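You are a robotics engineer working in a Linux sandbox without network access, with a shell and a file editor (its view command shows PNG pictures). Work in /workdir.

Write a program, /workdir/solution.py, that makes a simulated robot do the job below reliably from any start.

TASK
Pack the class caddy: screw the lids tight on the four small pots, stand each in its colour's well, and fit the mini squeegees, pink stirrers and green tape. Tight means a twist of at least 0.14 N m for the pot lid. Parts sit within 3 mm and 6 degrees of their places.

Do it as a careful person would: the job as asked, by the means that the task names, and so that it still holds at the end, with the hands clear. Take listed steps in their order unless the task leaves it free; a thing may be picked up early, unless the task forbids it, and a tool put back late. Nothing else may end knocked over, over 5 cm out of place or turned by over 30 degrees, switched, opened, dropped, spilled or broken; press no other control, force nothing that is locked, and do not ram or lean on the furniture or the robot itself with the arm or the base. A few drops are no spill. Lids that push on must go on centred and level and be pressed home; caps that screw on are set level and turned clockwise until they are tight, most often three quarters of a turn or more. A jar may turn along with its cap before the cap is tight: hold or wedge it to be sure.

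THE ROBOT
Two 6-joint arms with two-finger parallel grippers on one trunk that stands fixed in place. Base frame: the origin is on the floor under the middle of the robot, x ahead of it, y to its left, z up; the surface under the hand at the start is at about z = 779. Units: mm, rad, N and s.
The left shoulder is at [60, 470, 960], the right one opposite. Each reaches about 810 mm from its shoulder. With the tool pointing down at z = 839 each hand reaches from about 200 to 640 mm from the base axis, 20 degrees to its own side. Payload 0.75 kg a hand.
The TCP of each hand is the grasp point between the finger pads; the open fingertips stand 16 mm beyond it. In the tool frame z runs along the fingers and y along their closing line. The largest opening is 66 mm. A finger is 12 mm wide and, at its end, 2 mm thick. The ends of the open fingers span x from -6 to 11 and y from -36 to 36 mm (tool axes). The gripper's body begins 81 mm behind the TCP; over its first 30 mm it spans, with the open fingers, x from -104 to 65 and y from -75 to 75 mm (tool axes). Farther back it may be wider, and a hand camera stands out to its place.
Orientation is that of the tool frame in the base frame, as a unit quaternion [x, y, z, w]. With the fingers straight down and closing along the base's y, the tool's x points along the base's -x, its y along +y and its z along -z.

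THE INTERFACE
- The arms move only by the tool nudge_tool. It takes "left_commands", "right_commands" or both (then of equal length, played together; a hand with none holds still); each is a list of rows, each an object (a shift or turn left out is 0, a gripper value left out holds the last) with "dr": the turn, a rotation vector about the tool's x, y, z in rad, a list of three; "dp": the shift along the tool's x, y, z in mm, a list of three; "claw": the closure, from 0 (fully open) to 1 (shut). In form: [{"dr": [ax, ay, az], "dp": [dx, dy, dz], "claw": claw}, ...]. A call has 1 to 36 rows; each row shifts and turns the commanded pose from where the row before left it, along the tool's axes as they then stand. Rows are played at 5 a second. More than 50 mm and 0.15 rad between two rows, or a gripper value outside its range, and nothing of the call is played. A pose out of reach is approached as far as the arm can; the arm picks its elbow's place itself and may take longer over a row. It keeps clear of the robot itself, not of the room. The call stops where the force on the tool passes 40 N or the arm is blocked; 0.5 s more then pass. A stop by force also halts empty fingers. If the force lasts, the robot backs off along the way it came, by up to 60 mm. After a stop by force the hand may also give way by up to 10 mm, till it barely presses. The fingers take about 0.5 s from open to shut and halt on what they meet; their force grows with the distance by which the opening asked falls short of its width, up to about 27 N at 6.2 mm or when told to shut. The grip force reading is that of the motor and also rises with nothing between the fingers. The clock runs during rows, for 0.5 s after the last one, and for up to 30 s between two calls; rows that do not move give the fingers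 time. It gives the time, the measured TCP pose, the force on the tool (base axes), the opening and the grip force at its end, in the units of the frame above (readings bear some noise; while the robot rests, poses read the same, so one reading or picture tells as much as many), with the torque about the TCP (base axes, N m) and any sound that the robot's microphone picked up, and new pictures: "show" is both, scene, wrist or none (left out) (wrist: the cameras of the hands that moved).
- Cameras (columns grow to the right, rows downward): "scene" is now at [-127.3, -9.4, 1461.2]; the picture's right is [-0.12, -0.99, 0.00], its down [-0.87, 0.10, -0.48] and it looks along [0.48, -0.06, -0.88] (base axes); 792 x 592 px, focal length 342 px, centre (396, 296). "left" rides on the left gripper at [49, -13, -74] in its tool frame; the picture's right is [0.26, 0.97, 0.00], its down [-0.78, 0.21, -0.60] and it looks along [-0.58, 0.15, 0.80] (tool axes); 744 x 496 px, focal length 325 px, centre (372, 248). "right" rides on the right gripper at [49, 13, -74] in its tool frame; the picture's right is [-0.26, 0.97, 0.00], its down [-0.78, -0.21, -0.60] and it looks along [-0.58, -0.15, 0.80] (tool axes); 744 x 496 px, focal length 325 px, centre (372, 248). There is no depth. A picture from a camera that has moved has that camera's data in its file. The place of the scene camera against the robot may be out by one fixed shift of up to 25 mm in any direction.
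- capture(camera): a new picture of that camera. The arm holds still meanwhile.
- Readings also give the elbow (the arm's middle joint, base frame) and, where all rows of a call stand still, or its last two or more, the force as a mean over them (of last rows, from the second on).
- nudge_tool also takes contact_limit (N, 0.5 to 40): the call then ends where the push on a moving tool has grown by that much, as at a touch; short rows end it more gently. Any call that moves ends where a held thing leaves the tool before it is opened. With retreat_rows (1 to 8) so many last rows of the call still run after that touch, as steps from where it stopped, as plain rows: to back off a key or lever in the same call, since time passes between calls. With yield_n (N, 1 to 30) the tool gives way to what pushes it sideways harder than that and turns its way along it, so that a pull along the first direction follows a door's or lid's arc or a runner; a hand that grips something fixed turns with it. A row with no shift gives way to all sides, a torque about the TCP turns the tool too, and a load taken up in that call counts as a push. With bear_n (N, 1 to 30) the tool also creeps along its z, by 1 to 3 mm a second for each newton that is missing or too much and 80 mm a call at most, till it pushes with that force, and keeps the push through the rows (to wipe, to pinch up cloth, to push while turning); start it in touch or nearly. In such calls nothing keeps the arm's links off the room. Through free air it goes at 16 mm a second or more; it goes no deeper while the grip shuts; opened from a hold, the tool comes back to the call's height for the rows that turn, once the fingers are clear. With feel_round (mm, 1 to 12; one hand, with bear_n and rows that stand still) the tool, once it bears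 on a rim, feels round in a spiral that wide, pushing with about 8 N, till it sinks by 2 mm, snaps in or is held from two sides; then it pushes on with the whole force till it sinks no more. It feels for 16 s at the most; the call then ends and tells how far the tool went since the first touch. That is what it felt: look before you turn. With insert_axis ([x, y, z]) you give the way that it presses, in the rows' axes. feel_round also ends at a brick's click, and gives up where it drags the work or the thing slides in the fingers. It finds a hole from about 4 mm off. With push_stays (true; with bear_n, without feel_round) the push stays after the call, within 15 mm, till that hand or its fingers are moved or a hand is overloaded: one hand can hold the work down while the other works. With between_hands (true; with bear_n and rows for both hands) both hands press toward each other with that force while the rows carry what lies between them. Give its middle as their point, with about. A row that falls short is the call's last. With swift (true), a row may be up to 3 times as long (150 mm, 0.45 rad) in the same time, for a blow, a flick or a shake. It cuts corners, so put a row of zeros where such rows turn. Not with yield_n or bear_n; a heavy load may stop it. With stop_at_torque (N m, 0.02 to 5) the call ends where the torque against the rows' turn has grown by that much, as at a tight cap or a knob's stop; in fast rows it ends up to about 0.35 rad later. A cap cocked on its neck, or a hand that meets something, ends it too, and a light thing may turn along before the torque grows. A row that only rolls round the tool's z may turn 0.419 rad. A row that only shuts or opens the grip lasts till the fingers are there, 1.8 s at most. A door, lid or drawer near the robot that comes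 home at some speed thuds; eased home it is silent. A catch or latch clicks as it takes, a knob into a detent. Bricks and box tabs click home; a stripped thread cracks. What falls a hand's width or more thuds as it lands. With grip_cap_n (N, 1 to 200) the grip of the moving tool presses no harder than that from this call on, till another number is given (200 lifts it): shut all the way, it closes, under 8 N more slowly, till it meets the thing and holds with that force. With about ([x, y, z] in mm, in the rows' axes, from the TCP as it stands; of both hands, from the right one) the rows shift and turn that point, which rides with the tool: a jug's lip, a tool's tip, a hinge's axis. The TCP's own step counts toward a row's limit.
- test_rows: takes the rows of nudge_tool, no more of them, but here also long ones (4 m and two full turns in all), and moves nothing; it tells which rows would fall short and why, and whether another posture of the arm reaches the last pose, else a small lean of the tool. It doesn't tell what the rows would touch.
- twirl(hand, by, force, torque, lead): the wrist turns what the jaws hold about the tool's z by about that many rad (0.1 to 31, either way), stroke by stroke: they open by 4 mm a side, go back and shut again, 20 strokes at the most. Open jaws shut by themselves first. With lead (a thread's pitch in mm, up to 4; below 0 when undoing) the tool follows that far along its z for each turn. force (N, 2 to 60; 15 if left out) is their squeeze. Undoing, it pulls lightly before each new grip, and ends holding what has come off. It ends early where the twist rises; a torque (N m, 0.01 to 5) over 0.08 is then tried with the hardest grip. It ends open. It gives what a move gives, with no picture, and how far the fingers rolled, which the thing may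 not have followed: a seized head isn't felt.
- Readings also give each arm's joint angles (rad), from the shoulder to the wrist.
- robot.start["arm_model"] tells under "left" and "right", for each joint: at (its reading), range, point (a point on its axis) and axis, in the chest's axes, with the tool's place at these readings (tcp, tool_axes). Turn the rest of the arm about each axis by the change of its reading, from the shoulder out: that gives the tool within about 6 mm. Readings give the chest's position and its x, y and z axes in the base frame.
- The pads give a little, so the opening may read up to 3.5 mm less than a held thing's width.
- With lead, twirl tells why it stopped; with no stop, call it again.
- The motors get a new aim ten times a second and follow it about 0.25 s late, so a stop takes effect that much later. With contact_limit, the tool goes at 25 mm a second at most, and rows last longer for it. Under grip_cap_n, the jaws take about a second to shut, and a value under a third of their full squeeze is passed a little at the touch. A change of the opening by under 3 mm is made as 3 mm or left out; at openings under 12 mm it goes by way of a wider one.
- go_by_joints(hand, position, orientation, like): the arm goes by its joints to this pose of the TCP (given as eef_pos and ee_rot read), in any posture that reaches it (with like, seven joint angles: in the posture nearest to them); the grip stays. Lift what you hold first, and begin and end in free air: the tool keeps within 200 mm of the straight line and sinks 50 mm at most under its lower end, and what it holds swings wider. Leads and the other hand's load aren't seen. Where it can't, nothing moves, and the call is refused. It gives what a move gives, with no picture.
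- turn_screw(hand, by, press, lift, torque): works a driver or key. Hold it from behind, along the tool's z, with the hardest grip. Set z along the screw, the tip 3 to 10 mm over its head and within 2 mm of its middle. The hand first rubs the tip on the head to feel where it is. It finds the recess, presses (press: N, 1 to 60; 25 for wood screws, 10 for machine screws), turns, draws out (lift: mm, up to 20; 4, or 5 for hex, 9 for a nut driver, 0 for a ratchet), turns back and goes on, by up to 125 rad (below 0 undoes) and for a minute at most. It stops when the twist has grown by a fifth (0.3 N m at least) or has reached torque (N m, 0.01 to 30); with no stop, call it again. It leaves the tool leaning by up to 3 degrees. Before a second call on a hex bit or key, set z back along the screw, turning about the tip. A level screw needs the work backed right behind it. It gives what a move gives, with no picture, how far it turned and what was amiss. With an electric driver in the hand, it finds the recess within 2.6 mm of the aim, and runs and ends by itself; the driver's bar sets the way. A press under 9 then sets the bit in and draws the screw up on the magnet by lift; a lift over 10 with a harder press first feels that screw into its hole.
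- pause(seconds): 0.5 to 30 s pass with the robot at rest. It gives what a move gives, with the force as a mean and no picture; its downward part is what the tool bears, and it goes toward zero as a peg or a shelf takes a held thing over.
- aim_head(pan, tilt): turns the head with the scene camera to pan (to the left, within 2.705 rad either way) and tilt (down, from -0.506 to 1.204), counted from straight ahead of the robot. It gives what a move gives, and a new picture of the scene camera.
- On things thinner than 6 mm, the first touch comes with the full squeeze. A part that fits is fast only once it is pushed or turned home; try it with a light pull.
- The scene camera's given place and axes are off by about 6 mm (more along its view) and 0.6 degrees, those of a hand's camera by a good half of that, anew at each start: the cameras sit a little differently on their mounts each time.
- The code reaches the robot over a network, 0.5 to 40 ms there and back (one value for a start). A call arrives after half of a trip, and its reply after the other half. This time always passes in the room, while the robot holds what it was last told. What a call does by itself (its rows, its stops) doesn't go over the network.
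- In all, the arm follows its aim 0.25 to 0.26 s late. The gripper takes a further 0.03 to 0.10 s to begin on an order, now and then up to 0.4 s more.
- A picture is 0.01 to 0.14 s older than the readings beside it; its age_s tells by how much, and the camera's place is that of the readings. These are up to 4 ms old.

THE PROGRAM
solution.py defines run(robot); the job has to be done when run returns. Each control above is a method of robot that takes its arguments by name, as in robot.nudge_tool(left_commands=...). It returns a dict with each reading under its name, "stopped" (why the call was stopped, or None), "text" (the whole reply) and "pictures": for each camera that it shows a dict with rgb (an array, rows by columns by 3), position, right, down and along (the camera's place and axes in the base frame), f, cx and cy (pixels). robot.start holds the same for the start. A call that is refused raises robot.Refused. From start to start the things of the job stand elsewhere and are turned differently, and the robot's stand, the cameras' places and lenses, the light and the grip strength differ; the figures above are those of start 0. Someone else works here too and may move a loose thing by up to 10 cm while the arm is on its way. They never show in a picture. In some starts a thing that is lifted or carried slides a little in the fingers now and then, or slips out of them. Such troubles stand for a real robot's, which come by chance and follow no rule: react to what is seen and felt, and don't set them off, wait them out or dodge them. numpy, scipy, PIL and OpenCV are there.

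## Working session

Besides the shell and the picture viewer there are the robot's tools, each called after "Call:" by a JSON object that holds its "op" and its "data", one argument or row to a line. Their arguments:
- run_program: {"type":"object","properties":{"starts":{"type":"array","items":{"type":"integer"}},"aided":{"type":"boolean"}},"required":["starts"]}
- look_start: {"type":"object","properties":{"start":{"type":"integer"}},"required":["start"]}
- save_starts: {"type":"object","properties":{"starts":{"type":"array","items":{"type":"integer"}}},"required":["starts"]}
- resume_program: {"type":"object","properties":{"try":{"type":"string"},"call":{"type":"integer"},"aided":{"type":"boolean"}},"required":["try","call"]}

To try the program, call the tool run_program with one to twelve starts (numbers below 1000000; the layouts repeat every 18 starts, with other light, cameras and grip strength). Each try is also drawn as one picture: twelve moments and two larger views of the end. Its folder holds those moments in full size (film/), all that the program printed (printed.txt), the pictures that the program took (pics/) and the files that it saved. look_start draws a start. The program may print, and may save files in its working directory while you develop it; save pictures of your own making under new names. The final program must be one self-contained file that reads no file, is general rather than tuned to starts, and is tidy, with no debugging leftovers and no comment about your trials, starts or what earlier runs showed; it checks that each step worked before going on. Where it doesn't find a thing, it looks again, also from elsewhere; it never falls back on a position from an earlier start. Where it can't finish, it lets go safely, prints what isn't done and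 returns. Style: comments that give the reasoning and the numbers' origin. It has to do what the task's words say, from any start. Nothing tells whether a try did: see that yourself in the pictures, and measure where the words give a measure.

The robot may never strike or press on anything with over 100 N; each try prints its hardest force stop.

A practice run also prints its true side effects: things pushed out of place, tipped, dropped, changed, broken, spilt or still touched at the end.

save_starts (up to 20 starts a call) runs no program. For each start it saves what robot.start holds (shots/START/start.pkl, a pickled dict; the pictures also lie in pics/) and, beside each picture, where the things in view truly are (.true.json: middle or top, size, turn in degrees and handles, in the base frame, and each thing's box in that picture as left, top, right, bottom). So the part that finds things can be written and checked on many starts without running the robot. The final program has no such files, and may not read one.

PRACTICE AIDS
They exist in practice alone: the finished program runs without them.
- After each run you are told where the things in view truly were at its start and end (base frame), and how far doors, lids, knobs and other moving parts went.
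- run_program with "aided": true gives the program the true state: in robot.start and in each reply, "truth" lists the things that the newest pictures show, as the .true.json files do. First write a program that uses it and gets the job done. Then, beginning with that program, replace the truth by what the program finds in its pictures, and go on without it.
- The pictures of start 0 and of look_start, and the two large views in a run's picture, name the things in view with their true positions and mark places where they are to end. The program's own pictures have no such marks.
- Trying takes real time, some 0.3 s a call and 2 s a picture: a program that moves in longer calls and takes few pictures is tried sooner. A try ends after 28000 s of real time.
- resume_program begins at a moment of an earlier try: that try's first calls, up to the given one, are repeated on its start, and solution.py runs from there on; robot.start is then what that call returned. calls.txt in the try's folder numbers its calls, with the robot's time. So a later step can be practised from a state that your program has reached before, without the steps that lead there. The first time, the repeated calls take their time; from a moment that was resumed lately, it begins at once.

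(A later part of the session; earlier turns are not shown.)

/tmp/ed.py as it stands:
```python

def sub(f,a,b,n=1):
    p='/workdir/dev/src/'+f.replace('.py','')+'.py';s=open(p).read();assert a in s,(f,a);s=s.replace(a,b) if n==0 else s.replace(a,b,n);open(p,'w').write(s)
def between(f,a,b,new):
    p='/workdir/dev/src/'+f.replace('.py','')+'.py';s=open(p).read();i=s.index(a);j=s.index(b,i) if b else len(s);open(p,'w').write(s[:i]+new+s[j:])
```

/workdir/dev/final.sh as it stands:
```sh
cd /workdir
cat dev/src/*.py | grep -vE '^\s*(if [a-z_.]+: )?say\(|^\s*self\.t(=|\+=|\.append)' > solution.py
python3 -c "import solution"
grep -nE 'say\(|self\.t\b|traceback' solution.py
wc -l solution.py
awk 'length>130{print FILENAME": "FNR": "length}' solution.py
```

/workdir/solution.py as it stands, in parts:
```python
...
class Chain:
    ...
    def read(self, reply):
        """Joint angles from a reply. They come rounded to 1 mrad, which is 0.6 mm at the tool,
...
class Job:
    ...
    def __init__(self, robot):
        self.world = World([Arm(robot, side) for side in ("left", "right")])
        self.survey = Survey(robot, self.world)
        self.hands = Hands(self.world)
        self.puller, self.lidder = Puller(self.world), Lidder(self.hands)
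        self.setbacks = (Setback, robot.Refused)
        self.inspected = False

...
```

```bash
cd /workdir; cat dev/src/f_sight.py dev/src/g_world.py dev/src/h_calib.py
```

```text
# ---------------------------------------------------------------------------------------------
# Seeing the loose things
# ---------------------------------------------------------------------------------------------

def outline(view, thing, poses, count, floor):
    """For each part of a thing: points spread evenly along its outline in the view, their pixels,
    the outward normals, and which of them show (those below floor are inside a holder)."""
    directions = circle(1, 0, count)[:, :2].T
    extents = [view.project(part, poses) @ directions for part in thing.shape.parts]
    for part, extent, tone in zip(thing.shape.parts, extents, thing.tones):
        corners = part[np.argmax(extent, -2)]
        sides = np.diff(view.project(np.concatenate([corners, corners[:, :1]], 1), poses), axis=1)
        ends = np.cumsum(length(sides), 1)
        along = ends[:, -1:] * (np.arange(count) + 0.5) / count
        side = np.arange(len(poses))[:, None], np.sum(ends[:, None] < along[..., None], -1)
        share = ((ends[side] - along) / np.maximum(length(sides)[side], 1e-9))[..., None]
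        points = share * corners[side] + (1 - share) * np.roll(corners, -1, 1)[side]
        pixels = view.project(points, poses)
        shows = view.shows(pixels) & (carry(poses, points)[..., Z] > floor)
        for other in extents:
            if other is not extent and tone != "lid":  # a lid stands out against its pot too
                shows &= np.any(pixels @ directions > other.max(1)[:, None], -1)
        yield points, pixels, unit(sides[side])[..., ::-1] * [1, -1], shows


FOUND, TRACE = 0.26, 0.12  # matches: a thing in plain sight gives about 0.5, bare table about 0


def match(view, thing, poses, floor=0.0):
    """How well a thing would fit at each pose, up to 1: its colour just inside its outline and
    not just outside. The worst half of the outline counts again, as the corner of something large
    fits on one half only."""
    halves = np.array([np.roll(np.arange(24) < 12, first) for first in range(24)], float)
    scores = [np.zeros(0)]
    for batch in (poses[first:first + 1000] for first in range(0, len(poses), 1000)):
        offset = np.maximum(2 * view.focal / length(origin(batch) - origin(view.camera)), 1.6)[:, None, None]
        parts = []
        for tone, (_, pixels, normals, shows) in zip(thing.tones, outline(view, thing, batch, 24, floor)):
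            inner, outer = (sample(view.likeness(tone), pixels + k * offset * normals) for k in (-1, 1.3))
            by_half = (((inner - outer) * shows) @ halves + 0.3) / (shows @ halves + 1)  # unseen: a weak fit
            parts.append((by_half.mean(1) + by_half.min(1)) / 2)
        scores.append(np.mean(parts, 0))
    return np.concatenate(scores)


def worth_matching(view, thing, poses):
    """A quick test for many poses: is the thing's colour there at all?"""
    top = thing.shape.parts[-1]
    probes = 0.7 * top[::len(top) // 8] + 0.3 * top.mean(0)
    return sample(view.likeness(thing.tones[-1]), view.project(probes, poses)).mean(1) > 0.3


def fit_thing(view, thing, guess, spread, start=None, floor=0.0, spans=(9, 6, 4, 3, 2, 2)):
    # The colour's own step says precisely where an edge is, and the likeness that it is the right one.
    images = [np.dstack([view.colour, cv2.GaussianBlur(view.likeness(tone), (0, 0), 1.5)]) for tone in thing.tones]

    def contrast(steps):
        return length(steps[..., :3]) * np.sqrt(np.clip(4 * steps[..., 3], 0, 1))

    def find_edges(pose, span):
        found = []
        for image, part in zip(images, outline(view, thing, pose[None], 96, floor)):
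            points, pixels, normals, shows = (column[0] for column in part)
            edges, strength = strongest_step(image, pixels, normals, span, contrast)
            found.append([column[shows] for column in (points, edges, normals, 1.0 * (strength > 3))])
        return [np.concatenate(column) for column in zip(*found)]

    return Fit(view, guess, np.array(spread, float), find_edges, spans, start)


TABLE_GRID = grid((180, 760), (-560, 560), 4)  # all of the table that the arms can reach


def find_caddy(view):
    """The caddy anywhere on the table: likely places of its yellow ring, then any turn about those."""
    places = TABLE_GRID @ shift(z=CADDY_TOP)
    ring, beyond = (sample(view.likeness("yellow"), view.project(circle(radius, 0, 16), places)).mean(1)
                    for radius in (RING_RADIUS - 3, RING_RADIUS + 6))
    poses = combine(places[np.argsort(beyond - ring)[:60]], spins(180)) @ inverse(shift(*WELLS["yellow"]))
    return best_caddy_pose(view, poses)


# ---------------------------------------------------------------------------------------------
# What stands where, and ways through it
# ---------------------------------------------------------------------------------------------

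# The hand behind the fingers, in the tool frame (the task's figures, split up as the pictures
# show it): the fingers' rail, the cameras on either side of it, the motor and the wrist.
HAND_BOXES = [((-30, -75, -111), (42, 75, -81)), ((-104, -23, -138), (-30, 23, -94)),
              ((36, -35, -115), (66, 35, -74)), ((-35, -35, -215), (35, 35, -111))]
FINGERTIP = 16.0
FURNITURE = [Box(np.eye(4), (-500, -1500, 0), (1500, 1500, TABLE)),
             Box(np.eye(4), (-500, -1500, 0), (165, 1500, 836))]  # the robot's own platform
# The robot bars its hands from here, going by where it believes them to be (found with test_rows).
BARRED = Box(np.eye(4), (-500, -1500, 0), (180, 1500, 836))
HEADROOM = Box(np.eye(4), (0, -1500, 0), (1500, 1500, TABLE + 115))  # stirrers stand 90 mm high
PARKED = np.array([0.2, -0.15, 1.7, 0.0, 1.6, 0.0])  # high and aside, out of the head camera's sight
PASSING_GAP = 18.0  # a fast arm strays by about a centimetre


def balls_filling(low, high, radius, margin):
    """Balls (x, y, z, radius) on a grid that fill a box."""
    low, high = np.asarray(low, float), np.asarray(high, float)
    radius = min(radius, np.min(high - low) / 2)
    axes = [np.linspace(a + radius, b - radius, int((b - a - 2 * radius) / (1.6 * radius) + 1.9))
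            for a, b in zip(low, high)]
    return np.array([[*centre, radius + margin] for centre in itertools.product(*axes)])


BODY_BALLS = np.vstack([balls_filling(low, high, 35, 6) for low, high in HAND_BOXES])


def hand_balls(width):
    """The hand as balls. The fingers are wedges; their margin grows toward the wrist."""
    balls = [BODY_BALLS]
    for back, side in itertools.product((1.5, 6, 12, 20, 30, 42, 56, 72), (-1, 1)):
        half = 1 + 0.16 * back
        count = 4 if back < 25 else 3
        balls.append([[x, side * (width / 2 + half), FINGERTIP - back, half + 0.07 * back]
                      for x in np.linspace(-6 - 0.1 * back + half, 10.5 + 0.29 * back - half, count)])
        if 25 < back < 60:  # the edge of the inner face flares out farther than the rest
            balls.append([[-0.25 * back, side * (width / 2 + 4), FINGERTIP - back, 7]])
    return np.vstack(balls)


def shape_balls(shape):
    balls = np.vstack([balls_filling(part.min(0), part.max(0), 8, 1) for part in shape.parts])
    if shape.is_round:  # draw the corners in
        out = length(balls[:, :2])
        balls[:, :2] *= np.minimum((shape.width / 2 + 1 - balls[:, 3]) / np.maximum(out, 1), 1)[:, None]
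    return balls


def gaps(poses, balls, boxes):
    """The least gap between the balls and each box (last axis), at each pose of the balls' frame."""
    centres = carry(poses, balls[:, :3])
    return np.stack([np.min(box.distance(centres) - balls[:, 3], -1) for box in boxes], -1)


class Thing:
    def __init__(self, kind, shape, colour=None):
        self.kind, self.shape, self.colour = kind, shape, colour
        self.name = f"{colour} {kind}" if colour else kind
        self.tones = [colour or kind] * len(shape.parts)
        self.pose = None  # None: not found
        self.last_pose = None  # where it was lost
        self.tumbled = False  # it has fallen, and may have come to rest anywhere and anyhow
        self.grasp = None  # while it is held, its pose in the tool frame
        self.tight = False  # of a pot: its lid is on and tight
        self.seats = []  # where it may go, as poses in the caddy's frame
        self.first_slot = self.slot = None  # while it stands in the drying block, its pose in the block's frame
        self.seat = None  # once it is in the caddy, its pose in the caddy's frame
        self.packed = False  # it has been seen to sit right there
        self.false_leads = []  # poses at which it was seen from afar, but not from close by

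    def lose(self, pose):
        self.tumbled |= self.grasp is not None or self.seat is not None or len(self.false_leads) > 1
        self.last_pose, self.pose, self.grasp, self.seat, self.packed = pose, None, None, None, False

    def reshape(self, shape):
        if shape is not self.shape:  # a pot gains or loses its lid
            self.pose = None if self.pose is None else self.pose @ shift(z=shape.grip_height - self.shape.grip_height)
            self.shape, self.tones = shape, [self.colour, "lid" if shape is SHUT_POT else self.colour]

    def clearest(self):
        """What to look for: of a shut pot in or over its well only the lid, as the well has the pot's colour."""
        return Thing("lid", LID) if self.shape is SHUT_POT and (self.seat is not None or self.grasp is not None) else self

    def floor(self):
        """The level below which it is hidden in its holder."""
        if self.seat is not None and self.kind != "tape":
            return CADDY_TOP + 1.5
        return 0.0 if self.slot is None else TABLE + BLOCK_SIZE[Z] + 1.5


class World:
    def __init__(self, arms):
        self.arms = arms
        self.caddy = self.block = None
        self.area = None  # the part of the table that is known to be good for putting things down
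        self.pots = [Thing("pot", OPEN_POT, colour) for colour in COLOURS]
        self.lids = [Thing("lid", LID) for _ in COLOURS]
        self.squeegees = [Thing("squeegee", SQUEEGEE) for _ in SLOTS["squeegee"]]
        self.stirrers = [Thing("stirrer", STIRRER) for _ in SLOTS["stirrer"]]
        self.tape = Thing("tape", TAPE)
        self.tape.seats = [shift(*PEG, TAPE.grip_height)]
        for pot in self.pots:
            pot.seats = [shift(*WELLS[pot.colour], SHUT_POT.grip_height - HOLE_DEPTH)]
        for parts in self.squeegees, self.stirrers:
            kind, height = parts[0].kind, parts[0].shape.grip_height
            seats = [shift(*slot, height - HOLE_DEPTH) for slot in SLOTS[kind]]
            for part, slot in zip(parts, BLOCK_SLOTS[kind]):
                part.seats = seats
                part.first_slot = part.slot = shift(*slot, height - BLOCK_DEPTH)

    @property
    def things(self):
        return itertools.chain(self.pots, self.lids, self.squeegees, self.stirrers, [self.tape])

    def lost_lids(self):
        return [lid for lid in self.lids if lid.pose is None and lid.last_pose is not None]

    def put_lid_on(self, pot, lid):
        self.lids.remove(lid)
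        pot.reshape(SHUT_POT)

    def take_lid_off(self, pot):
        lid = Thing("lid", LID)
        self.lids.append(lid)
        pot.reshape(OPEN_POT)
        return lid

    def standing(self, but=()):
        """The things that are known to be on the table or in a holder."""
        return [thing for thing in self.things if thing.pose is not None and thing.grasp is None and thing not in but]

    def set_caddy(self, pose):
        self.caddy = flat(pose, CADDY_TOP)
        for thing in self.things:
            if thing.seat is not None:
                thing.pose = self.caddy @ thing.seat

    def set_block(self, pose):
        self.block = pose
        for thing in self.things:
            if thing.slot is not None:
                thing.pose = pose @ thing.slot

    def holders(self):
        boxes = [Box(pose, size * [-0.5, -0.5, -1], size * [0.5, 0.5, 0])
                 for pose, size in ((self.caddy, CADDY_SIZE), (self.block, BLOCK_SIZE)) if pose is not None]
        return boxes + ([] if self.caddy is None else PEG_SHAPE.boxes(self.caddy @ shift(*PEG, PEG_SHAPE.grip_height)))

    def obstacles(self, but=()):
        return FURNITURE + self.holders() + [box for thing in self.standing(but) for box in thing.shape.boxes(thing.pose)]

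    def room(self, thing, poses):
        """The gap between a thing at these poses and all else on the table."""
        boxes = self.obstacles(but=[thing])[len(FURNITURE):]
        return gaps(poses, shape_balls(thing.shape), boxes).min(-1)

    def on_top(self, spots):
        """Shifts along the table, each raised to the top of the holder that stands there."""
        probes = origin(spots) + [0, 0, TABLE + 1]
        return shift(z=np.max([(box.top - TABLE) * (box.distance(probes) < 0) for box in self.holders()], 0)) @ spots

    def in_holder(self, thing, pose):
        return gaps(pose, shape_balls(thing.shape), self.holders()).min() < -3

    def survey_area(self):
        """There is surely table between the things. Its front edge runs square to the robot."""
        points = np.vstack([carry(thing.pose, circle(22, 0)) for thing in self.standing()] + [carry(self.caddy, MARKS)])
        low, high = points.min(0), points.max(0)
        self.area = Delaunay(np.vstack([points[:, :2], [[low[X] + 10, low[Y] + 10], [low[X] + 10, high[Y] - 10]]]))

    def over_table(self, points):
        """Whether all these points (last but one axis) lie over that area."""
        return np.all(self.area.find_simplex(points[..., :2]) >= 0, -1)

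    def other(self, arm):
        return self.arms[arm is self.arms[0]]

    @staticmethod
    def balls(arm):
        """The hand, with what it holds."""
        if arm.load is None:
            return hand_balls(arm.width)
        load = shape_balls(arm.load.shape)
        return np.vstack([hand_balls(arm.width), np.c_[carry(arm.load.grasp, load[:, :3]), load[:, 3]]])

    @staticmethod
    def arm_boxes(arm, q):
        tool, finger = arm.tool(q), arm.width / 2
        return ([Box(tool, low, high) for low, high in HAND_BOXES]
                + [Box(tool, (-14, -finger - 26, -81), (34, finger + 26, -25)),
                   Box(tool, (-10, -finger - 15, -25), (22, finger + 15, FINGERTIP)),
                   Box(arm.elbow(q), (-40, -40, -40), (40, 40, FOREARM + 40), rounded=True)])

    @staticmethod
    def ways(arm, goal):
        """Ways to some joint angles, the plainest first: straight, over the top, or drawn back toward
        the shoulder. Going straight in joint space keeps the arm within its ranges."""
        ends = arm.tool(np.array([arm.q, goal]))
        heights, homeward = origin(ends)[:, Z], unit(arm.shoulder[:2] - origin(ends)[:, :2])
        # The lowest comes first, so that a thing that slips out falls least.
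        rises = [heights.max() + rise - heights for rise in (0, 15, 30, 50, 75, 105, 140, 180)]
        detours = [shift(z=rise) @ ends for rise in rises]
        for rise in np.zeros(2), rises[0], rises[3]:
            drawn = shift(*130 * homeward.T, rise) @ ends
            detours += [drawn[1:], drawn[:1], drawn]
        between = (arm.solve(detour, pull_in=True) for detour in detours)
        return [np.array([arm.q, goal])] + [np.array([arm.q, *each, goal]) for each in between if reached(each).all()]

    def free_way(self, arm, goal, boxes):
        """The first way that passes all the boxes well, else the one that does best; None if none does."""
        best, best_lack, balls = None, np.inf, self.balls(arm)
        for way in self.ways(arm, goal):
            path = np.vstack([np.linspace(a, b, int(np.abs(b - a).max() / 0.025) + 2) for a, b in zip(way, way[1:])])
            poses = arm.tool(path)
            gap = np.c_[gaps(poses, balls, boxes), gaps(arm.believed(path), hand_balls(arm.width), [BARRED])]
            run = np.r_[0, np.cumsum(length(np.diff(origin(poses), axis=0)))][:, None]
            # Near its ends the way may be as close to something as the ends themselves are.
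            needed = np.minimum(np.minimum(gap[0] + 0.3 * run, gap[-1] + 0.3 * (run[-1] - run)) - 2, PASSING_GAP)
            lack = np.max(needed - gap)
            if lack < best_lack and np.all(gap > np.minimum(needed, 4)):
                best, best_lack = way, lack
            if best_lack <= 0:
                break
        return best

    def travel(self, arm, goal, extra=()):
        """Take an arm to these joint angles, past everything."""
        if not reached(goal):
            raise Setback(f"the {arm.side} arm does not reach there")
        other = self.other(arm)
        boxes = self.obstacles() + self.arm_boxes(other, other.q) + list(extra)
        if other.load is not None:
            boxes += other.load.shape.boxes(other.pose @ other.load.grasp)
        way = self.free_way(arm, goal, boxes)
        if way is None:
            raise Setback(f"the {arm.side} arm has no free way")
        # The arm trails its aim and would cut the corners, so each leg is a move of its own.
        for before, q in zip(way, way[1:]):
            if np.abs(q - before).max() > 0.001:
                arm.follow([q], pace=0.7 if arm.load else 1.0)

    def viewpoints(self, arm, point, scatter, distances, count=1500):
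        """Postures, well above everything, from which a point shows over the fingers."""
        random = np.random.default_rng(0)
        draw = lambda low, high: random.uniform(low, high, count)
        target = point + scatter * np.stack([draw(-0.4, 0.4), draw(-1, 1), np.zeros(count)], 1)
        heading = np.arctan2(*(target - arm.shoulder)[:, [Y, X]].T) + draw(-1.2, 1.2)
        tool = turn(Z, heading) @ turn(Y, -draw(-0.3, 0.9)) @ DOWN @ turn(Z, draw(-2.8, 2.8))
        sight = unit(np.array([0, -0.4, 1])) * draw(*distances)[:, None]  # the picture's upper middle
        tool[:, :3, 3] = target - carry(tool @ arm.mount, sight[:, None])[:, 0]
        q, other = arm.solve(tool), self.other(arm)
        clear = gaps(tool, hand_balls(OPEN), [HEADROOM] + self.arm_boxes(other, other.q)).min(-1) > 10
        return q[clear & np.all(q > JOINT_MIN + SPARE, 1) & (np.abs(q[:, SWIVEL]) < 1.4) & (q[:, WRIST] > 0.4)]

    def look_down_on(self, poses, arms, distances):
        """The steepest view that one of these hands can get, with all these poses in the band
        of its picture that lies above the fingers and what they hold."""
        points, ways = origin(np.array(poses)), []
        for arm in arms:
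            q = self.viewpoints(arm, points.mean(0), 40, distances, 3000)
            seen = carry(inverse(arm.camera(q)), points)
            rows = seen[..., Y] / seen[..., Z]  # in focal lengths below the picture's middle
            astray = np.maximum(np.abs(rows + 0.52) - (0.19 if arm.load is None else 0.03), 0).max(1)
            ways += zip(apart(arm.camera(q), shift(*points.mean(0))) + 1000 * astray, itertools.repeat(arm), q)
        if not ways:
            raise Setback("no hand can look there")
        _, arm, q = min(ways, key=lambda way: way[0])
        self.park(self.other(arm))
        self.travel(arm, q, [HEADROOM])
        view = hand_view(arm)
        if arm.load is not None:
            view.hide(arm.load.shape.points, arm.pose @ arm.load.grasp)
        return view

    def park(self, arm):
        if not is_parked(arm):
            self.travel(arm, parked(arm))


def parked(arm):
    return PARKED * [-np.sign(arm.shoulder[Y]), 1, 1, 1, 1, 1]


def is_parked(arm):
    return np.abs(arm.q - parked(arm)).max() < 0.1


def flat(pose, z):
    """A pose laid level at a given height."""
    return shift(*origin(pose)[:2], z) @ turn(Z, yaw_of(pose))


# ---------------------------------------------------------------------------------------------
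# Calibration
# ---------------------------------------------------------------------------------------------

class Calibration:
    """The arms' readings are out by up to 25 mm and 8 degrees, but in the same way all through a
    job. Each hand looks at the caddy from several postures, and the errors of both arms are
    fitted together with the caddy's place, so that all these looks agree."""

    LOOKS = 8  # six numbers each, for an arm's 17 unknowns
    CADDY_SPREAD = np.array([15, 15, 0.04])  # the head camera's doubt in x, y and yaw
    LOOK_FLOOR = np.array([0.25, 0.25, 0.25, 0.002, 0.002, 0.0015])  # no look is trusted beyond this

    def __init__(self, world):
        self.world, self.first_caddy = world, world.caddy
        self.looks = {arm: [] for arm in world.arms}
        self.unknowns = np.zeros(2 * len(ERROR_SPREAD) + 3)  # each in units of its spread
        self.covariance = np.eye(len(self.unknowns))
        self.random = np.random.default_rng(0)

    def adopt(self, unknowns):
        for arm, errors in zip(self.world.arms, unknowns[:-3].reshape(2, -1)):
            arm.set_errors(errors * ERROR_SPREAD)
        x, y, yaw = unknowns[-3:] * self.CADDY_SPREAD
        self.world.caddy = self.first_caddy @ shift(x, y) @ turn(Z, yaw)

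    def expected(self, arm, q):
        return inverse(arm.camera(q)) @ self.world.caddy

    def slopes(self, arm, q):
        """How the caddy, as seen from these postures, changes with each unknown."""
        before, columns = self.expected(arm, q), []
        for change in 1e-3 * np.eye(len(self.unknowns)):
            self.adopt(self.unknowns + change)
            columns.append(step_between(before, self.expected(arm, q)) / 1e-3)
        self.adopt(self.unknowns)
        return np.stack(columns, -1)

    def misfits(self, unknowns):
        self.adopt(unknowns)
        rows = [unknowns]
        for arm, looks in self.looks.items():
            if looks:
                q, seen, weights = map(np.array, zip(*looks))
                rows.append((weights @ step_between(seen, self.expected(arm, q))[..., None]).ravel())
        return np.concatenate(rows)

    def look(self, arm):
        view = hand_view(arm)
        slope = self.slopes(arm, arm.q)
        doubt = slope @ self.covariance @ slope.T + np.diag(np.square(4 * self.LOOK_FLOOR))
        steps = self.random.multivariate_normal(np.zeros(6), 2 * doubt, 15000)
        tries = shift(*steps[:, :3].T) @ turn(X, steps[:, 3]) @ turn(Y, steps[:, 4]) @ turn(Z, steps[:, 5])
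        start = best_caddy_pose(view, self.world.caddy @ tries)
        fit = fit_caddy(view, self.world.caddy, [40, 40, 40, 0.2, 0.2, 0.2], start)
        if fit.support < 0.6 or fit.count < 100:
            return False
        doubt = np.linalg.inv(fit.information) + np.diag(np.square(self.LOOK_FLOOR))
        self.looks[arm].append((arm.q, inverse(view.camera) @ fit.pose, np.linalg.inv(np.linalg.cholesky(doubt))))
        solution = least_squares(self.misfits, self.unknowns, loss="soft_l1", f_scale=2, max_nfev=12)
        self.unknowns, self.covariance = solution.x, np.linalg.inv(solution.jac.T @ solution.jac)
        self.adopt(self.unknowns)
        return True

    def run(self):
        for arm in self.world.arms:
            postures = self.world.viewpoints(arm, origin(self.world.caddy @ shift(y=-15)), 50, (190, 290))
            for _ in range(2 * self.LOOKS):
                if len(self.looks[arm]) == self.LOOKS or not len(postures):
                    break
                # The next posture is the one with most to tell, for the way that it takes.
                slopes = self.slopes(arm, postures) / self.LOOK_FLOOR[:, None]
                gain = np.linalg.slogdet(np.eye(6) + slopes @ self.covariance @ np.swapaxes(slopes, 1, 2))[1]
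                best = np.argmax(gain - 0.3 * np.abs(postures - arm.q).max(1))
                self.world.travel(arm, postures[best], [HEADROOM])
                postures = np.delete(postures, best, 0)
                self.look(arm)
            self.world.park(arm)
            if len(self.looks[arm]) < self.LOOKS - 2:
                raise Setback(f"the {arm.side} hand could not make out the caddy")
        if np.sqrt(np.mean(np.square(self.misfits(self.unknowns)))) > 3:
            raise Setback("the looks at the caddy disagree; it may have been moved")
```

```bash
cd /workdir; cat dev/src/i_survey.py dev/src/m_lids.py
```

```text
# ---------------------------------------------------------------------------------------------
# Surveying the table
# ---------------------------------------------------------------------------------------------

class Survey:
    """Keeps the world's picture of the table up to date, to within a few mm."""

    HEAD_AIMS = [(0.0, 0.95), (0.3, 0.85), (-0.3, 0.85)]  # pan and tilt
    CADDY_SPREAD = [20, 20, 15, 0.012, 0.012, 0.05]  # the head camera's error, as the task gives it

    def __init__(self, robot, world):
        self.robot, self.world = robot, world
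        self.head_aim, self.head_error = self.HEAD_AIMS[0], np.eye(4)

    def head_view(self):
        for arm in self.world.arms:
            self.world.park(arm)
        picture = self.robot.aim_head(pan=self.head_aim[0], tilt=self.head_aim[1])["pictures"]["scene"]
        return View(picture, self.head_error @ camera_reading(picture))

    def begin(self):
        """Find the caddy, calibrate the arms on it, and bring the head camera into line with them."""
        self.head_error = np.eye(4)
        for self.head_aim in self.HEAD_AIMS:
            view = self.head_view()
            fit = fit_caddy(view, find_caddy(view), self.CADDY_SPREAD, spans=(3, 2, 2, 2))
            if fit.support > 0.6:
                break
        else:
            raise Setback("the caddy is not in sight")
        middle = view.at_height(view.project(np.zeros((1, 3)), fit.pose), CADDY_TOP)[0]
        self.world.set_caddy(shift(*middle) @ turn(Z, yaw_of(fit.pose)))
        Calibration(self.world).run()
        fit = fit_caddy(self.head_view(), fit.pose, self.CADDY_SPREAD, spans=(3, 2, 2, 2))
        if fit.support < 0.6:
            raise Setback("the caddy was moved during the calibration")
        self.head_error = self.world.caddy @ inverse(fit.pose)

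    def update(self):
        """Look over the table with the head. What it misses, the hands look for from above."""
        world, view = self.world, self.head_view()
        self.check_caddy(view)
        for thing in world.things:
            if thing.slot is not None and thing.pose is None and world.block is not None:
                thing.pose = world.block @ thing.slot
        loose = [thing for thing in world.things if thing.seat is None and thing.grasp is None]
        lost = [thing for thing in loose if not self.still_there(view, thing)]
        racked = [thing for thing in loose if thing.slot is not None]
        if racked and all(thing in lost for thing in racked) and self.find_block(view, racked):
            lost = [thing for thing in lost if thing not in racked]
        if any(lid in lost for lid in world.lids):  # it may be on one of these
            lost += [pot for pot in loose if pot.shape is OPEN_POT]
        for thing in lost:
            if thing.pose is not None:
                thing.lose(thing.pose)
        for view in itertools.chain([view], self.hand_views()):
            for thing in world.things:
                if thing.pose is None and self.locate(view, thing) and (thing.tumbled or thing.false_leads):
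                    self.confirm(thing)
            if all(thing.pose is not None for thing in world.things):
                break
        if world.area is None:
            world.survey_area()

    def hand_views(self):
        """Views of where things were lost, and then all round the caddy."""
        world = self.world
        looks = [(thing.last_pose, world.arms) for thing in world.things if thing.pose is None and thing.last_pose is not None]
        looks += [(shift(x, y * np.sign(arm.shoulder[Y])) @ world.caddy, [arm])
                  for arm in world.arms for x, y in ((-130, 40), (-110, 230), (70, 210))]
        for place, arms in looks:
            with suppress(Setback):
                yield world.look_down_on([flat(place, TABLE)], arms, (260, 340))

    def confirm(self, thing):
        """From afar, a thing that may lie anyhow is easily misread."""
        with suppress(Setback):
            view = self.world.look_down_on([thing.pose], self.world.arms, (170, 240))
            self.locate(view, thing)
            sight(self.world, view, thing)

    def check_caddy(self, view):
        world, spread = self.world, [20, 20, 0.5, 0.003, 0.003, 0.1]
        fit = fit_caddy(view.without(world.standing(), 1), world.caddy, spread, spans=(2, 2, 2))
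        if fit.support < 0.6:
            poses = world.caddy @ combine(grid((-120, 120), (-120, 120), 4), turn(Z, np.linspace(-0.3, 0.3, 13)))
            moved = fit_caddy(view, best_caddy_pose(view, poses), spread, spans=(3, 2, 2, 2))
            fit = max(fit, moved, key=lambda each: each.count)
        if np.abs(carry(fit.pose, MARKS) - carry(world.caddy, MARKS)).max() > 4:
            world.set_caddy(fit.pose)

    def still_there(self, view, thing):
        if thing.pose is None:
            return False
        poses = grid((-20, 20), (-20, 20), 4) @ thing.pose
        scores, near = match(view, thing.clearest(), poses, thing.floor()), apart(poses, thing.pose) < 9
        return scores[near].max() > max(TRACE, 0.7 * scores.max())

    def find_block(self, view, racked):
        """The block is wood on wood, so it is found by the parts that stand in it."""
        top, first = TABLE + BLOCK_SIZE[Z], racked[0]
        places = TABLE_GRID @ shift(z=top + first.slot[Z, 3])
        places = places[sample(view.likeness(first.kind), view.project(np.zeros((1, 3)), places))[:, 0] > 0.3]
        poses = combine(places, spins(72)) @ inverse(first.slot)
        for thing in racked:
            poses = poses[worth_matching(view, thing, poses @ thing.slot)] if len(poses) else poses
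        if not len(poses):
            return False
        scores = np.mean([match(view, thing, poses @ thing.slot, top + 1.5) for thing in racked], 0)
        if self.world.block is not None:  # one or two parts say little about its turn
            scores -= 0.1 * np.abs(yaw_of(inverse(self.world.block) @ poses))
        if scores.max() < FOUND:
            return False
        self.world.set_block(poses[np.argmax(scores)])
        return True

    def whereabouts(self, thing):
        """Where and how a thing may be: pairs of the thing in such a state, and its poses in that."""
        world, near = self.world, grid((-6, 6), (-6, 6), 3)

        def state(shape=thing.shape, slot=None, seat=None):
            guess = copy.copy(thing)
            guess.reshape(shape)
            guess.slot, guess.seat = slot, seat
            return guess

        shape = thing.shape
        spots, attitudes = TABLE_GRID, [shape.upright] if shape.is_round else list(spins(24) @ shape.lying)
        if thing.tumbled:
            spots = spots if shape is OPEN_POT else world.on_top(spots)  # an empty well looks like an open pot
            attitudes += list(spins(12) @ shape.lying) if thing.kind == "pot" else []
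            for seat in thing.seats if shape is not OPEN_POT else []:
                if not any(other.seat is seat for other in world.standing(but=[thing])):
                    yield state(seat=seat), near @ world.caddy @ seat
            if thing.first_slot is not None:
                yield state(slot=thing.first_slot), near @ world.block @ thing.first_slot
        for attitude in attitudes:
            yield state(), spots @ attitude
        # A lid that slips may land on a pot, and one that has not taken hold may come off.
        if shape is OPEN_POT and world.lost_lids():
            yield state(SHUT_POT), spots @ SHUT_POT.upright
        if shape is SHUT_POT and not thing.tight:
            yield state(OPEN_POT), spots @ OPEN_POT.upright

    def locate(self, view, thing):
        """Search the whole table for a thing. Just how it stands is left to a close look."""
        world, finds = self.world, []
        if thing.slot is not None and world.block is None:
            return self.find_block(view, [part for part in world.things if part.slot is not None])
        unclaimed = view.without((other for other in world.standing(but=[thing]) if other.tones[-1] == thing.tones[-1]), 1)
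        near = world.caddy if thing.last_pose is None else thing.last_pose
        for guess, poses in self.whereabouts(thing):
            poses = poses[worth_matching(view, guess, poses) & unclaimed.shows(view.project(np.zeros((1, 3)), poses))[:, 0]]
            matches = match(view, guess.clearest(), poses, guess.floor()) - 0.1 * (guess.shape is not thing.shape)
            # Of equal matches the nearer is the likelier, and one that has misled before the less likely.
            scores = matches - apart(poses, near) / 4000 - 0.15 * sum(apart(poses, lead) < 20 for lead in thing.false_leads)
            if thing.pose is not None:  # another view has just shown it there
                scores += 0.3 * (apart(poses, thing.pose) < 20)
            in_holder = guess.slot is not None or guess.seat is not None
            for best in np.argsort(-scores):
                if matches[best] > FOUND and (in_holder or world.room(thing, poses[best]) > -8):
                    finds.append((scores[best], guess, poses[best]))
                    break
        if not finds:
            return False
        _, guess, pose = max(finds, key=lambda find: find[0])
        if thing.shape is OPEN_POT and guess.shape is SHUT_POT:
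            world.put_lid_on(thing, world.lost_lids()[0])
        elif guess.shape is not thing.shape:
            world.take_lid_off(thing).tumbled = True
        thing.pose, thing.slot, thing.seat = pose, guess.slot, guess.seat
        return True


# ---------------------------------------------------------------------------------------------
# Screwing the lids on
# ---------------------------------------------------------------------------------------------

LID_SET, LID_SEATED = 37.0, 33.0  # height of the lid's middle: set on the neck, and screwed down
LID_GRIP = 11.0  # from the TCP to the middle of a lid, when the fingertips just stay off the pot
STROKE = (-2.85, 2.85)  # of the wrist's roll; rising is clockwise, seen from above
PRESS = 7.0  # N, keeps the lid in its thread
TWIST = 0.28  # N m; twice what the task asks, as the reading of it is rough
FIRM_TWIST = 0.19  # still safely tight, if it is read several times running


def bearing(arm, poses):
    return np.arctan2(*(origin(poses) - arm.shoulder).T[[Y, X]])


def wound_back(arm, places, grasp):
    """The tool, straight down and with its wrist rolled back, that holds a round thing at a place."""
    grasp = shift(*origin(grasp)) @ UPRIGHT
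    places = shift(*origin(places).T) @ turn(Z, bearing(arm, places) + np.pi / 2)
    roll = np.nan_to_num(arm.solve(places @ inverse(grasp))[..., ROLL])
    return places @ turn(Z, roll - STROKE[0]) @ inverse(grasp)


def is_level(grasp):
    return abs(lean_of(grasp)) < 0.1


def slack_of(depth):
    """How much deeper a lid should be gripped, if that matters. Held by its top edge it slips,
    and fingers that reach past it would twist the pot too."""
    return depth - LID_GRIP if abs(depth - LID_GRIP) > 3 else 0.0


def level_grip_by(twister):
    return lambda arm, grasp: 0.0 if arm is twister and is_level(grasp) else np.inf


def over(pot, height):
    return pot.pose @ shift(z=height - pot.shape.grip_height)


class Lidder:
    """One hand sets the lid and runs it down. On the table the pot begins to turn along before
    the lid is tight, so it is then lifted by the lid and the other hand holds it for the rest."""

    def __init__(self, hands):
        self.hands, self.world = hands, hands.world

    def twisting_cost(self, arm, pot, places):
        """The cost of turning a lid all the way round, with the fingers straight down."""
        tools = shift(*origin(places)[:, :2].T, TABLE + LID_SEATED + LID_GRIP) @ turn(Z, bearing(arm, places)) @ DOWN
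        costs = strain(arm, np.stack([tools, shift(z=LOOK_BACK) @ tools]))
        boxes = self.world.obstacles(but=[pot])
        for i in np.flatnonzero(costs < np.inf):
            costs[i] += crowding(arm, (tools[i] @ spins(16))[:, None], 56, boxes)[0]
        return costs

    def prepare(self, pot):
        """See that the pot stands where an arm can twist its lid, and give that arm."""
        world, hands = self.world, self.hands
        for _ in range(3):
            costs = [self.twisting_cost(arm, pot, pot.pose[None])[0] for arm in world.arms]
            if min(costs) < RELAY_COST / 2 and tilt_of(pot.pose) < 0.3:
                return world.arms[np.argmin(costs)]
            hands.hold_nothing_but(pot)
            places, tolls = free_places(world, pot)
            tolls += apart(places, pot.pose) / 100
            tolls += np.min([self.twisting_cost(arm, pot, places) for arm in world.arms], 0)
            leg = hands.bring(pot, places[np.argmin(tolls)], TABLE, any_grip)
            hands.put_down(leg.arm, leg.pose)
        raise Setback(f"there is no room to turn a lid on the {pot.name}")

    def set_lid(self, arm, pot):
        """A lid that comes down within about 1.5 mm of the middle takes hold on the neck. Farther
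        off it sits cocked and 2 to 5 mm higher, and gets another peck."""
        world, hands = self.world, self.hands

        def tool_at(height):
            # A hand that bears down skids outward, so it is aimed 1 mm toward its shoulder.
            inward = shift(*unit(arm.shoulder[:2] - origin(pot.pose)[:2]))
            return inward @ wound_back(arm, over(pot, height), lid.grasp)

        def hanging(tools):
            return tools @ lid.grasp @ shift(z=pot.shape.grip_height - LID_SET)

        lid = hands.easiest(world.lids, over(pot, LID_SET), TABLE, level_grip_by(arm))
        pecked = touched = False
        for _ in range(12):
            if not pecked:
                hands.bring(lid, over(pot, LID_SET), TABLE, level_grip_by(arm))
            # From straight above the lid would hide the pot, so the hand stands back from it.
            aboves = shift(z=np.arange(0, 80, 10)) @ tool_at(LID_SET + 18)
            asides = aboves @ shift(x=-42)
            free = np.minimum(gaps(asides, world.balls(arm), world.obstacles()).min(-1), world.room(pot, hanging(asides)))
            above, aside = aboves[np.argmax(free > 8)], asides[np.argmax(free > 8)]
            if pecked:
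                arm.slide(above)
                arm.slide(aside)
            else:
                world.travel(arm, arm.solve(aside))
            view, planned = hand_view(arm), pot.pose
            hands.sight_load(view, arm)
            # The height is known to 2 mm at best. The proof that the lid has taken is that the pot comes along.
            hangs, *stands = match(view, pot, np.concatenate([[hanging(arm.pose)], grid((-8, 8), (-8, 8), 2) @ planned]))
            if touched: say('  hangs?',hangs.round(2),max(stands).round(2))
            if touched and max(stands) < max(hangs, FOUND + 0.05):
                arm.slide(above)
                arm.slide(tool_at(LID_SET - 1))
                return lid
            sight(world, view, pot)
            if apart(planned, pot.pose) > 15 or tilt_of(pot.pose) > 0.3:
                raise Setback(f"the {pot.name} has been moved")
            pecked, touched = is_level(lid.grasp), False
            if pecked:
                world.travel(arm, arm.solve(tool_at(LID_SET + 16)))
                arm.slide(tool_at(LID_SET + 9))
                arm.slide(tool_at(LID_SET - 3))
                say('  set',origin(inverse(over(pot,LID_SET))@arm.pose@lid.grasp),'grasp',origin(lid.grasp),'%.2f'%lean_of(lid.grasp))
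                height = (arm.pose @ lid.grasp - over(pot, LID_SET))[Z, 3]
                touched = height > -1
                if touched and height < 2.5:
                    return lid
        raise Setback(f"the lid would not go onto the {pot.name}")

    @staticmethod
    def roll(arm, angle, press=0.0):
        """Roll the wrist alone, while the other joints keep their place and press along the tool."""
        torques = arm.jacobian(arm.q)[Z] * press / 1000
        aim = arm.q + arm.lead(arm.q, np.tanh(2 * torques)) + torques / STIFFNESS
        arm.send([aim, np.r_[aim[:ROLL], angle]])

    def wind_back(self, arm):
        """Let go of the lid, roll back for another stroke and grip it again. The arm may creep by
        several mm as its wrist rolls, so it is the lid's height that is kept in mind."""
        pot = arm.load
        arm.relax()
        height = (arm.pose @ pot.grasp)[Z, 3]
        arm.grip(56)
        self.roll(arm, STROKE[0])
        if slack := slack_of(arm.pose[Z, 3] - height):
            arm.slide(arm.pose @ shift(z=slack))
        pot.grasp = shift(z=arm.pose[Z, 3] - height - pot.grasp[Z, 3]) @ pot.grasp
        arm.grip(0)
        self.hands.check_hold(arm)

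    def run_down(self, arm, pot):
        """Two strokes make 1.8 turns, and a lid is seated after about 1.2. The pot may be lifted
        by it once it has gone half of the way down."""
        before = arm.pose @ pot.grasp
        for stroke in range(4):
            self.roll(arm, STROKE[1], PRESS)
            sunk = (before - arm.pose @ pot.grasp)[Z, 3]
            say('  sank %.1f'%sunk,'depth %.1f'%pot.grasp[Z,3])
            self.wind_back(arm)
            if stroke > 0 and sunk > (LID_SET - LID_SEATED) / 2:
                break

    def meeting(self, arm, pot):
        """The nearest and lowest place where the other hand can grip the pot from the side:
        the pot's place, and that hand's pose as seen from there."""
        world, holder = self.world, self.world.other(arm)
        heights = TABLE + SHUT_POT.grip_height + np.arange(70, 200, 20)
        places = combine(grid((250, 600), (-250, 250), 50), shift(z=heights))
        places = places[world.over_table(carry(places, circle(25, 0, 8)))]  # in case it slips
        twists = wound_back(arm, places, pot.grasp)
        costs = strain(arm, twists[None] @ turn(Z, -STROKE[0]))
        costs += apart(places, arm.pose) / 150 + (origin(places)[:, Z] - TABLE) / 40
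        # The holder's fingers lie level, its camera below, its pads well under the lid's fingertips.
        headings = turn(Z, bearing(holder, places)[:, None] + np.linspace(-1.2, 1.2, 9))
        holds = shift(z=9 - SHUT_POT.grip_height) @ headings @ turn(Y, np.pi / 2) @ shift(z=-4)
        ways = places[:, None] @ holds @ shift(z=np.array([0, -35, -70]))[:, None, None]
        costs = costs[:, None] + strain(holder, ways)
        for place, heading in zip(*np.unravel_index(np.argsort(costs, None), costs.shape)):
            if costs[place, heading] == np.inf:
                break
            way, twister = ways[:, place, heading], world.arm_boxes(arm, arm.solve(twists[place]))
            if (gaps(way, hand_balls(OPEN), world.obstacles()).min() > 15 and gaps(way, BODY_BALLS, twister).min() > 15
                    and gaps(twists[place] @ spins(8), world.balls(arm), world.obstacles()).min() > 15
                    and world.free_way(holder, holder.solve(way[-1]), world.obstacles() + twister) is not None):
                return places[place], holds[place, heading]
        raise Setback("the hands have no room to meet")

    def twist_by(self, arm, angle):
        """Roll on, and give the wrist's torque: the mean of its reading and of what its lag says."""
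        if arm.q[ROLL] + angle > STROKE[1]:
            self.wind_back(arm)
        self.roll(arm, arm.q[ROLL] + angle)
        reading = -np.dot(arm.reply[arm.side + "_ft_torque"], arm.pose[:3, Z])
        return (reading + (arm.aim_q[ROLL] - arm.q[ROLL]) * STIFFNESS[ROLL]) / 2

    def twist_tight(self, arm, pot, friction):
        if slack_of(pot.grasp[Z, 3]):
            self.wind_back(arm)
        twists = [0.1]  # about what the table has held against
        # A weak grip may slip a little short of TWIST, and the lid would then walk out of the fingers.
        while twists[-1] < TWIST and min(twists[-4:]) < FIRM_TWIST:
            if len(twists) > 80:
                raise Setback(f"the lid of the {pot.name} does not get tight")
            # At the thread's end the twist rises by 3 N m for each rad, so only a loose lid gets long steps.
            twists.append(self.twist_by(arm, 0.3 if twists[-1] < 0.07 else 0.12) - friction)
        say('  twists',np.array(twists[1:]),'friction %.2f'%friction)
        arm.relax()

    def tighten(self, arm, pot):
        world, holder = self.world, self.world.other(arm)
        place, hold = self.meeting(arm, pot)
        arm.slide(shift(z=15) @ arm.pose)
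        world.travel(arm, arm.solve(wound_back(arm, place, pot.grasp)))
        self.hands.sight_load(hand_view(arm), arm)
        arm.slide(wound_back(arm, place, pot.grasp))
        friction = np.mean([self.twist_by(arm, 0.1) for _ in range(3)])  # the wrist's own, as it turns freely
        hold = shift(*origin(arm.pose @ pot.grasp)) @ hold
        holder.grip(OPEN)
        world.travel(holder, holder.solve(hold @ shift(z=-70)))
        holder.slide(hold @ shift(z=-35))
        holder.settle(hold, 1.8)
        holder.grip(0)
        if not holder.holds(OPEN_POT):
            if holder.width < 5 and arm.holds(LID):  # there is nothing under the lid
                arm.load = world.take_lid_off(pot)
                arm.load.pose, arm.load.grasp = over(pot, LID_SET), pot.grasp
                pot.lose(pot.pose)
            raise Setback(f"the {holder.side} hand missed the {pot.name}")
        self.twist_tight(arm, pot, friction)
        pot.tight = True
        holder.grip(OPEN)
        holder.slide(holder.pose @ shift(z=-70))
        world.park(holder)

    def shut(self, pot):
        world, hands = self.world, self.hands
        if pot.pose is None:
            raise Setback(f"the {pot.name} is not in sight")
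        arm = self.prepare(pot)
        if pot.shape is OPEN_POT:
            lid = self.set_lid(arm, pot)
            world.put_lid_on(pot, lid)
            arm.load, pot.grasp = pot, lid.grasp
            self.run_down(arm, pot)
        else:
            hands.bring(pot, pot.pose, TABLE, level_grip_by(arm))
        self.tighten(arm, pot)
        hands.put_down(arm, Leg(world, pot, world.caddy @ pot.seats[0], CADDY_TOP, any_grip, rest=True).pose)
```

```bash
cd /workdir; python3 - <<'E'
exec(open('/tmp/ed.py').read())
sub('n_job','self.setbacks = (Setback, robot.Refused)','self.setbacks = (Setback, robot.Refused, ValueError)  # the last comes of a search with nothing to choose from')
E
sh dev/final.sh; cp solution.py dev/old/final_049.py; cp -r dev/src dev/old/src_049
```

```text
2238 solution.py
```

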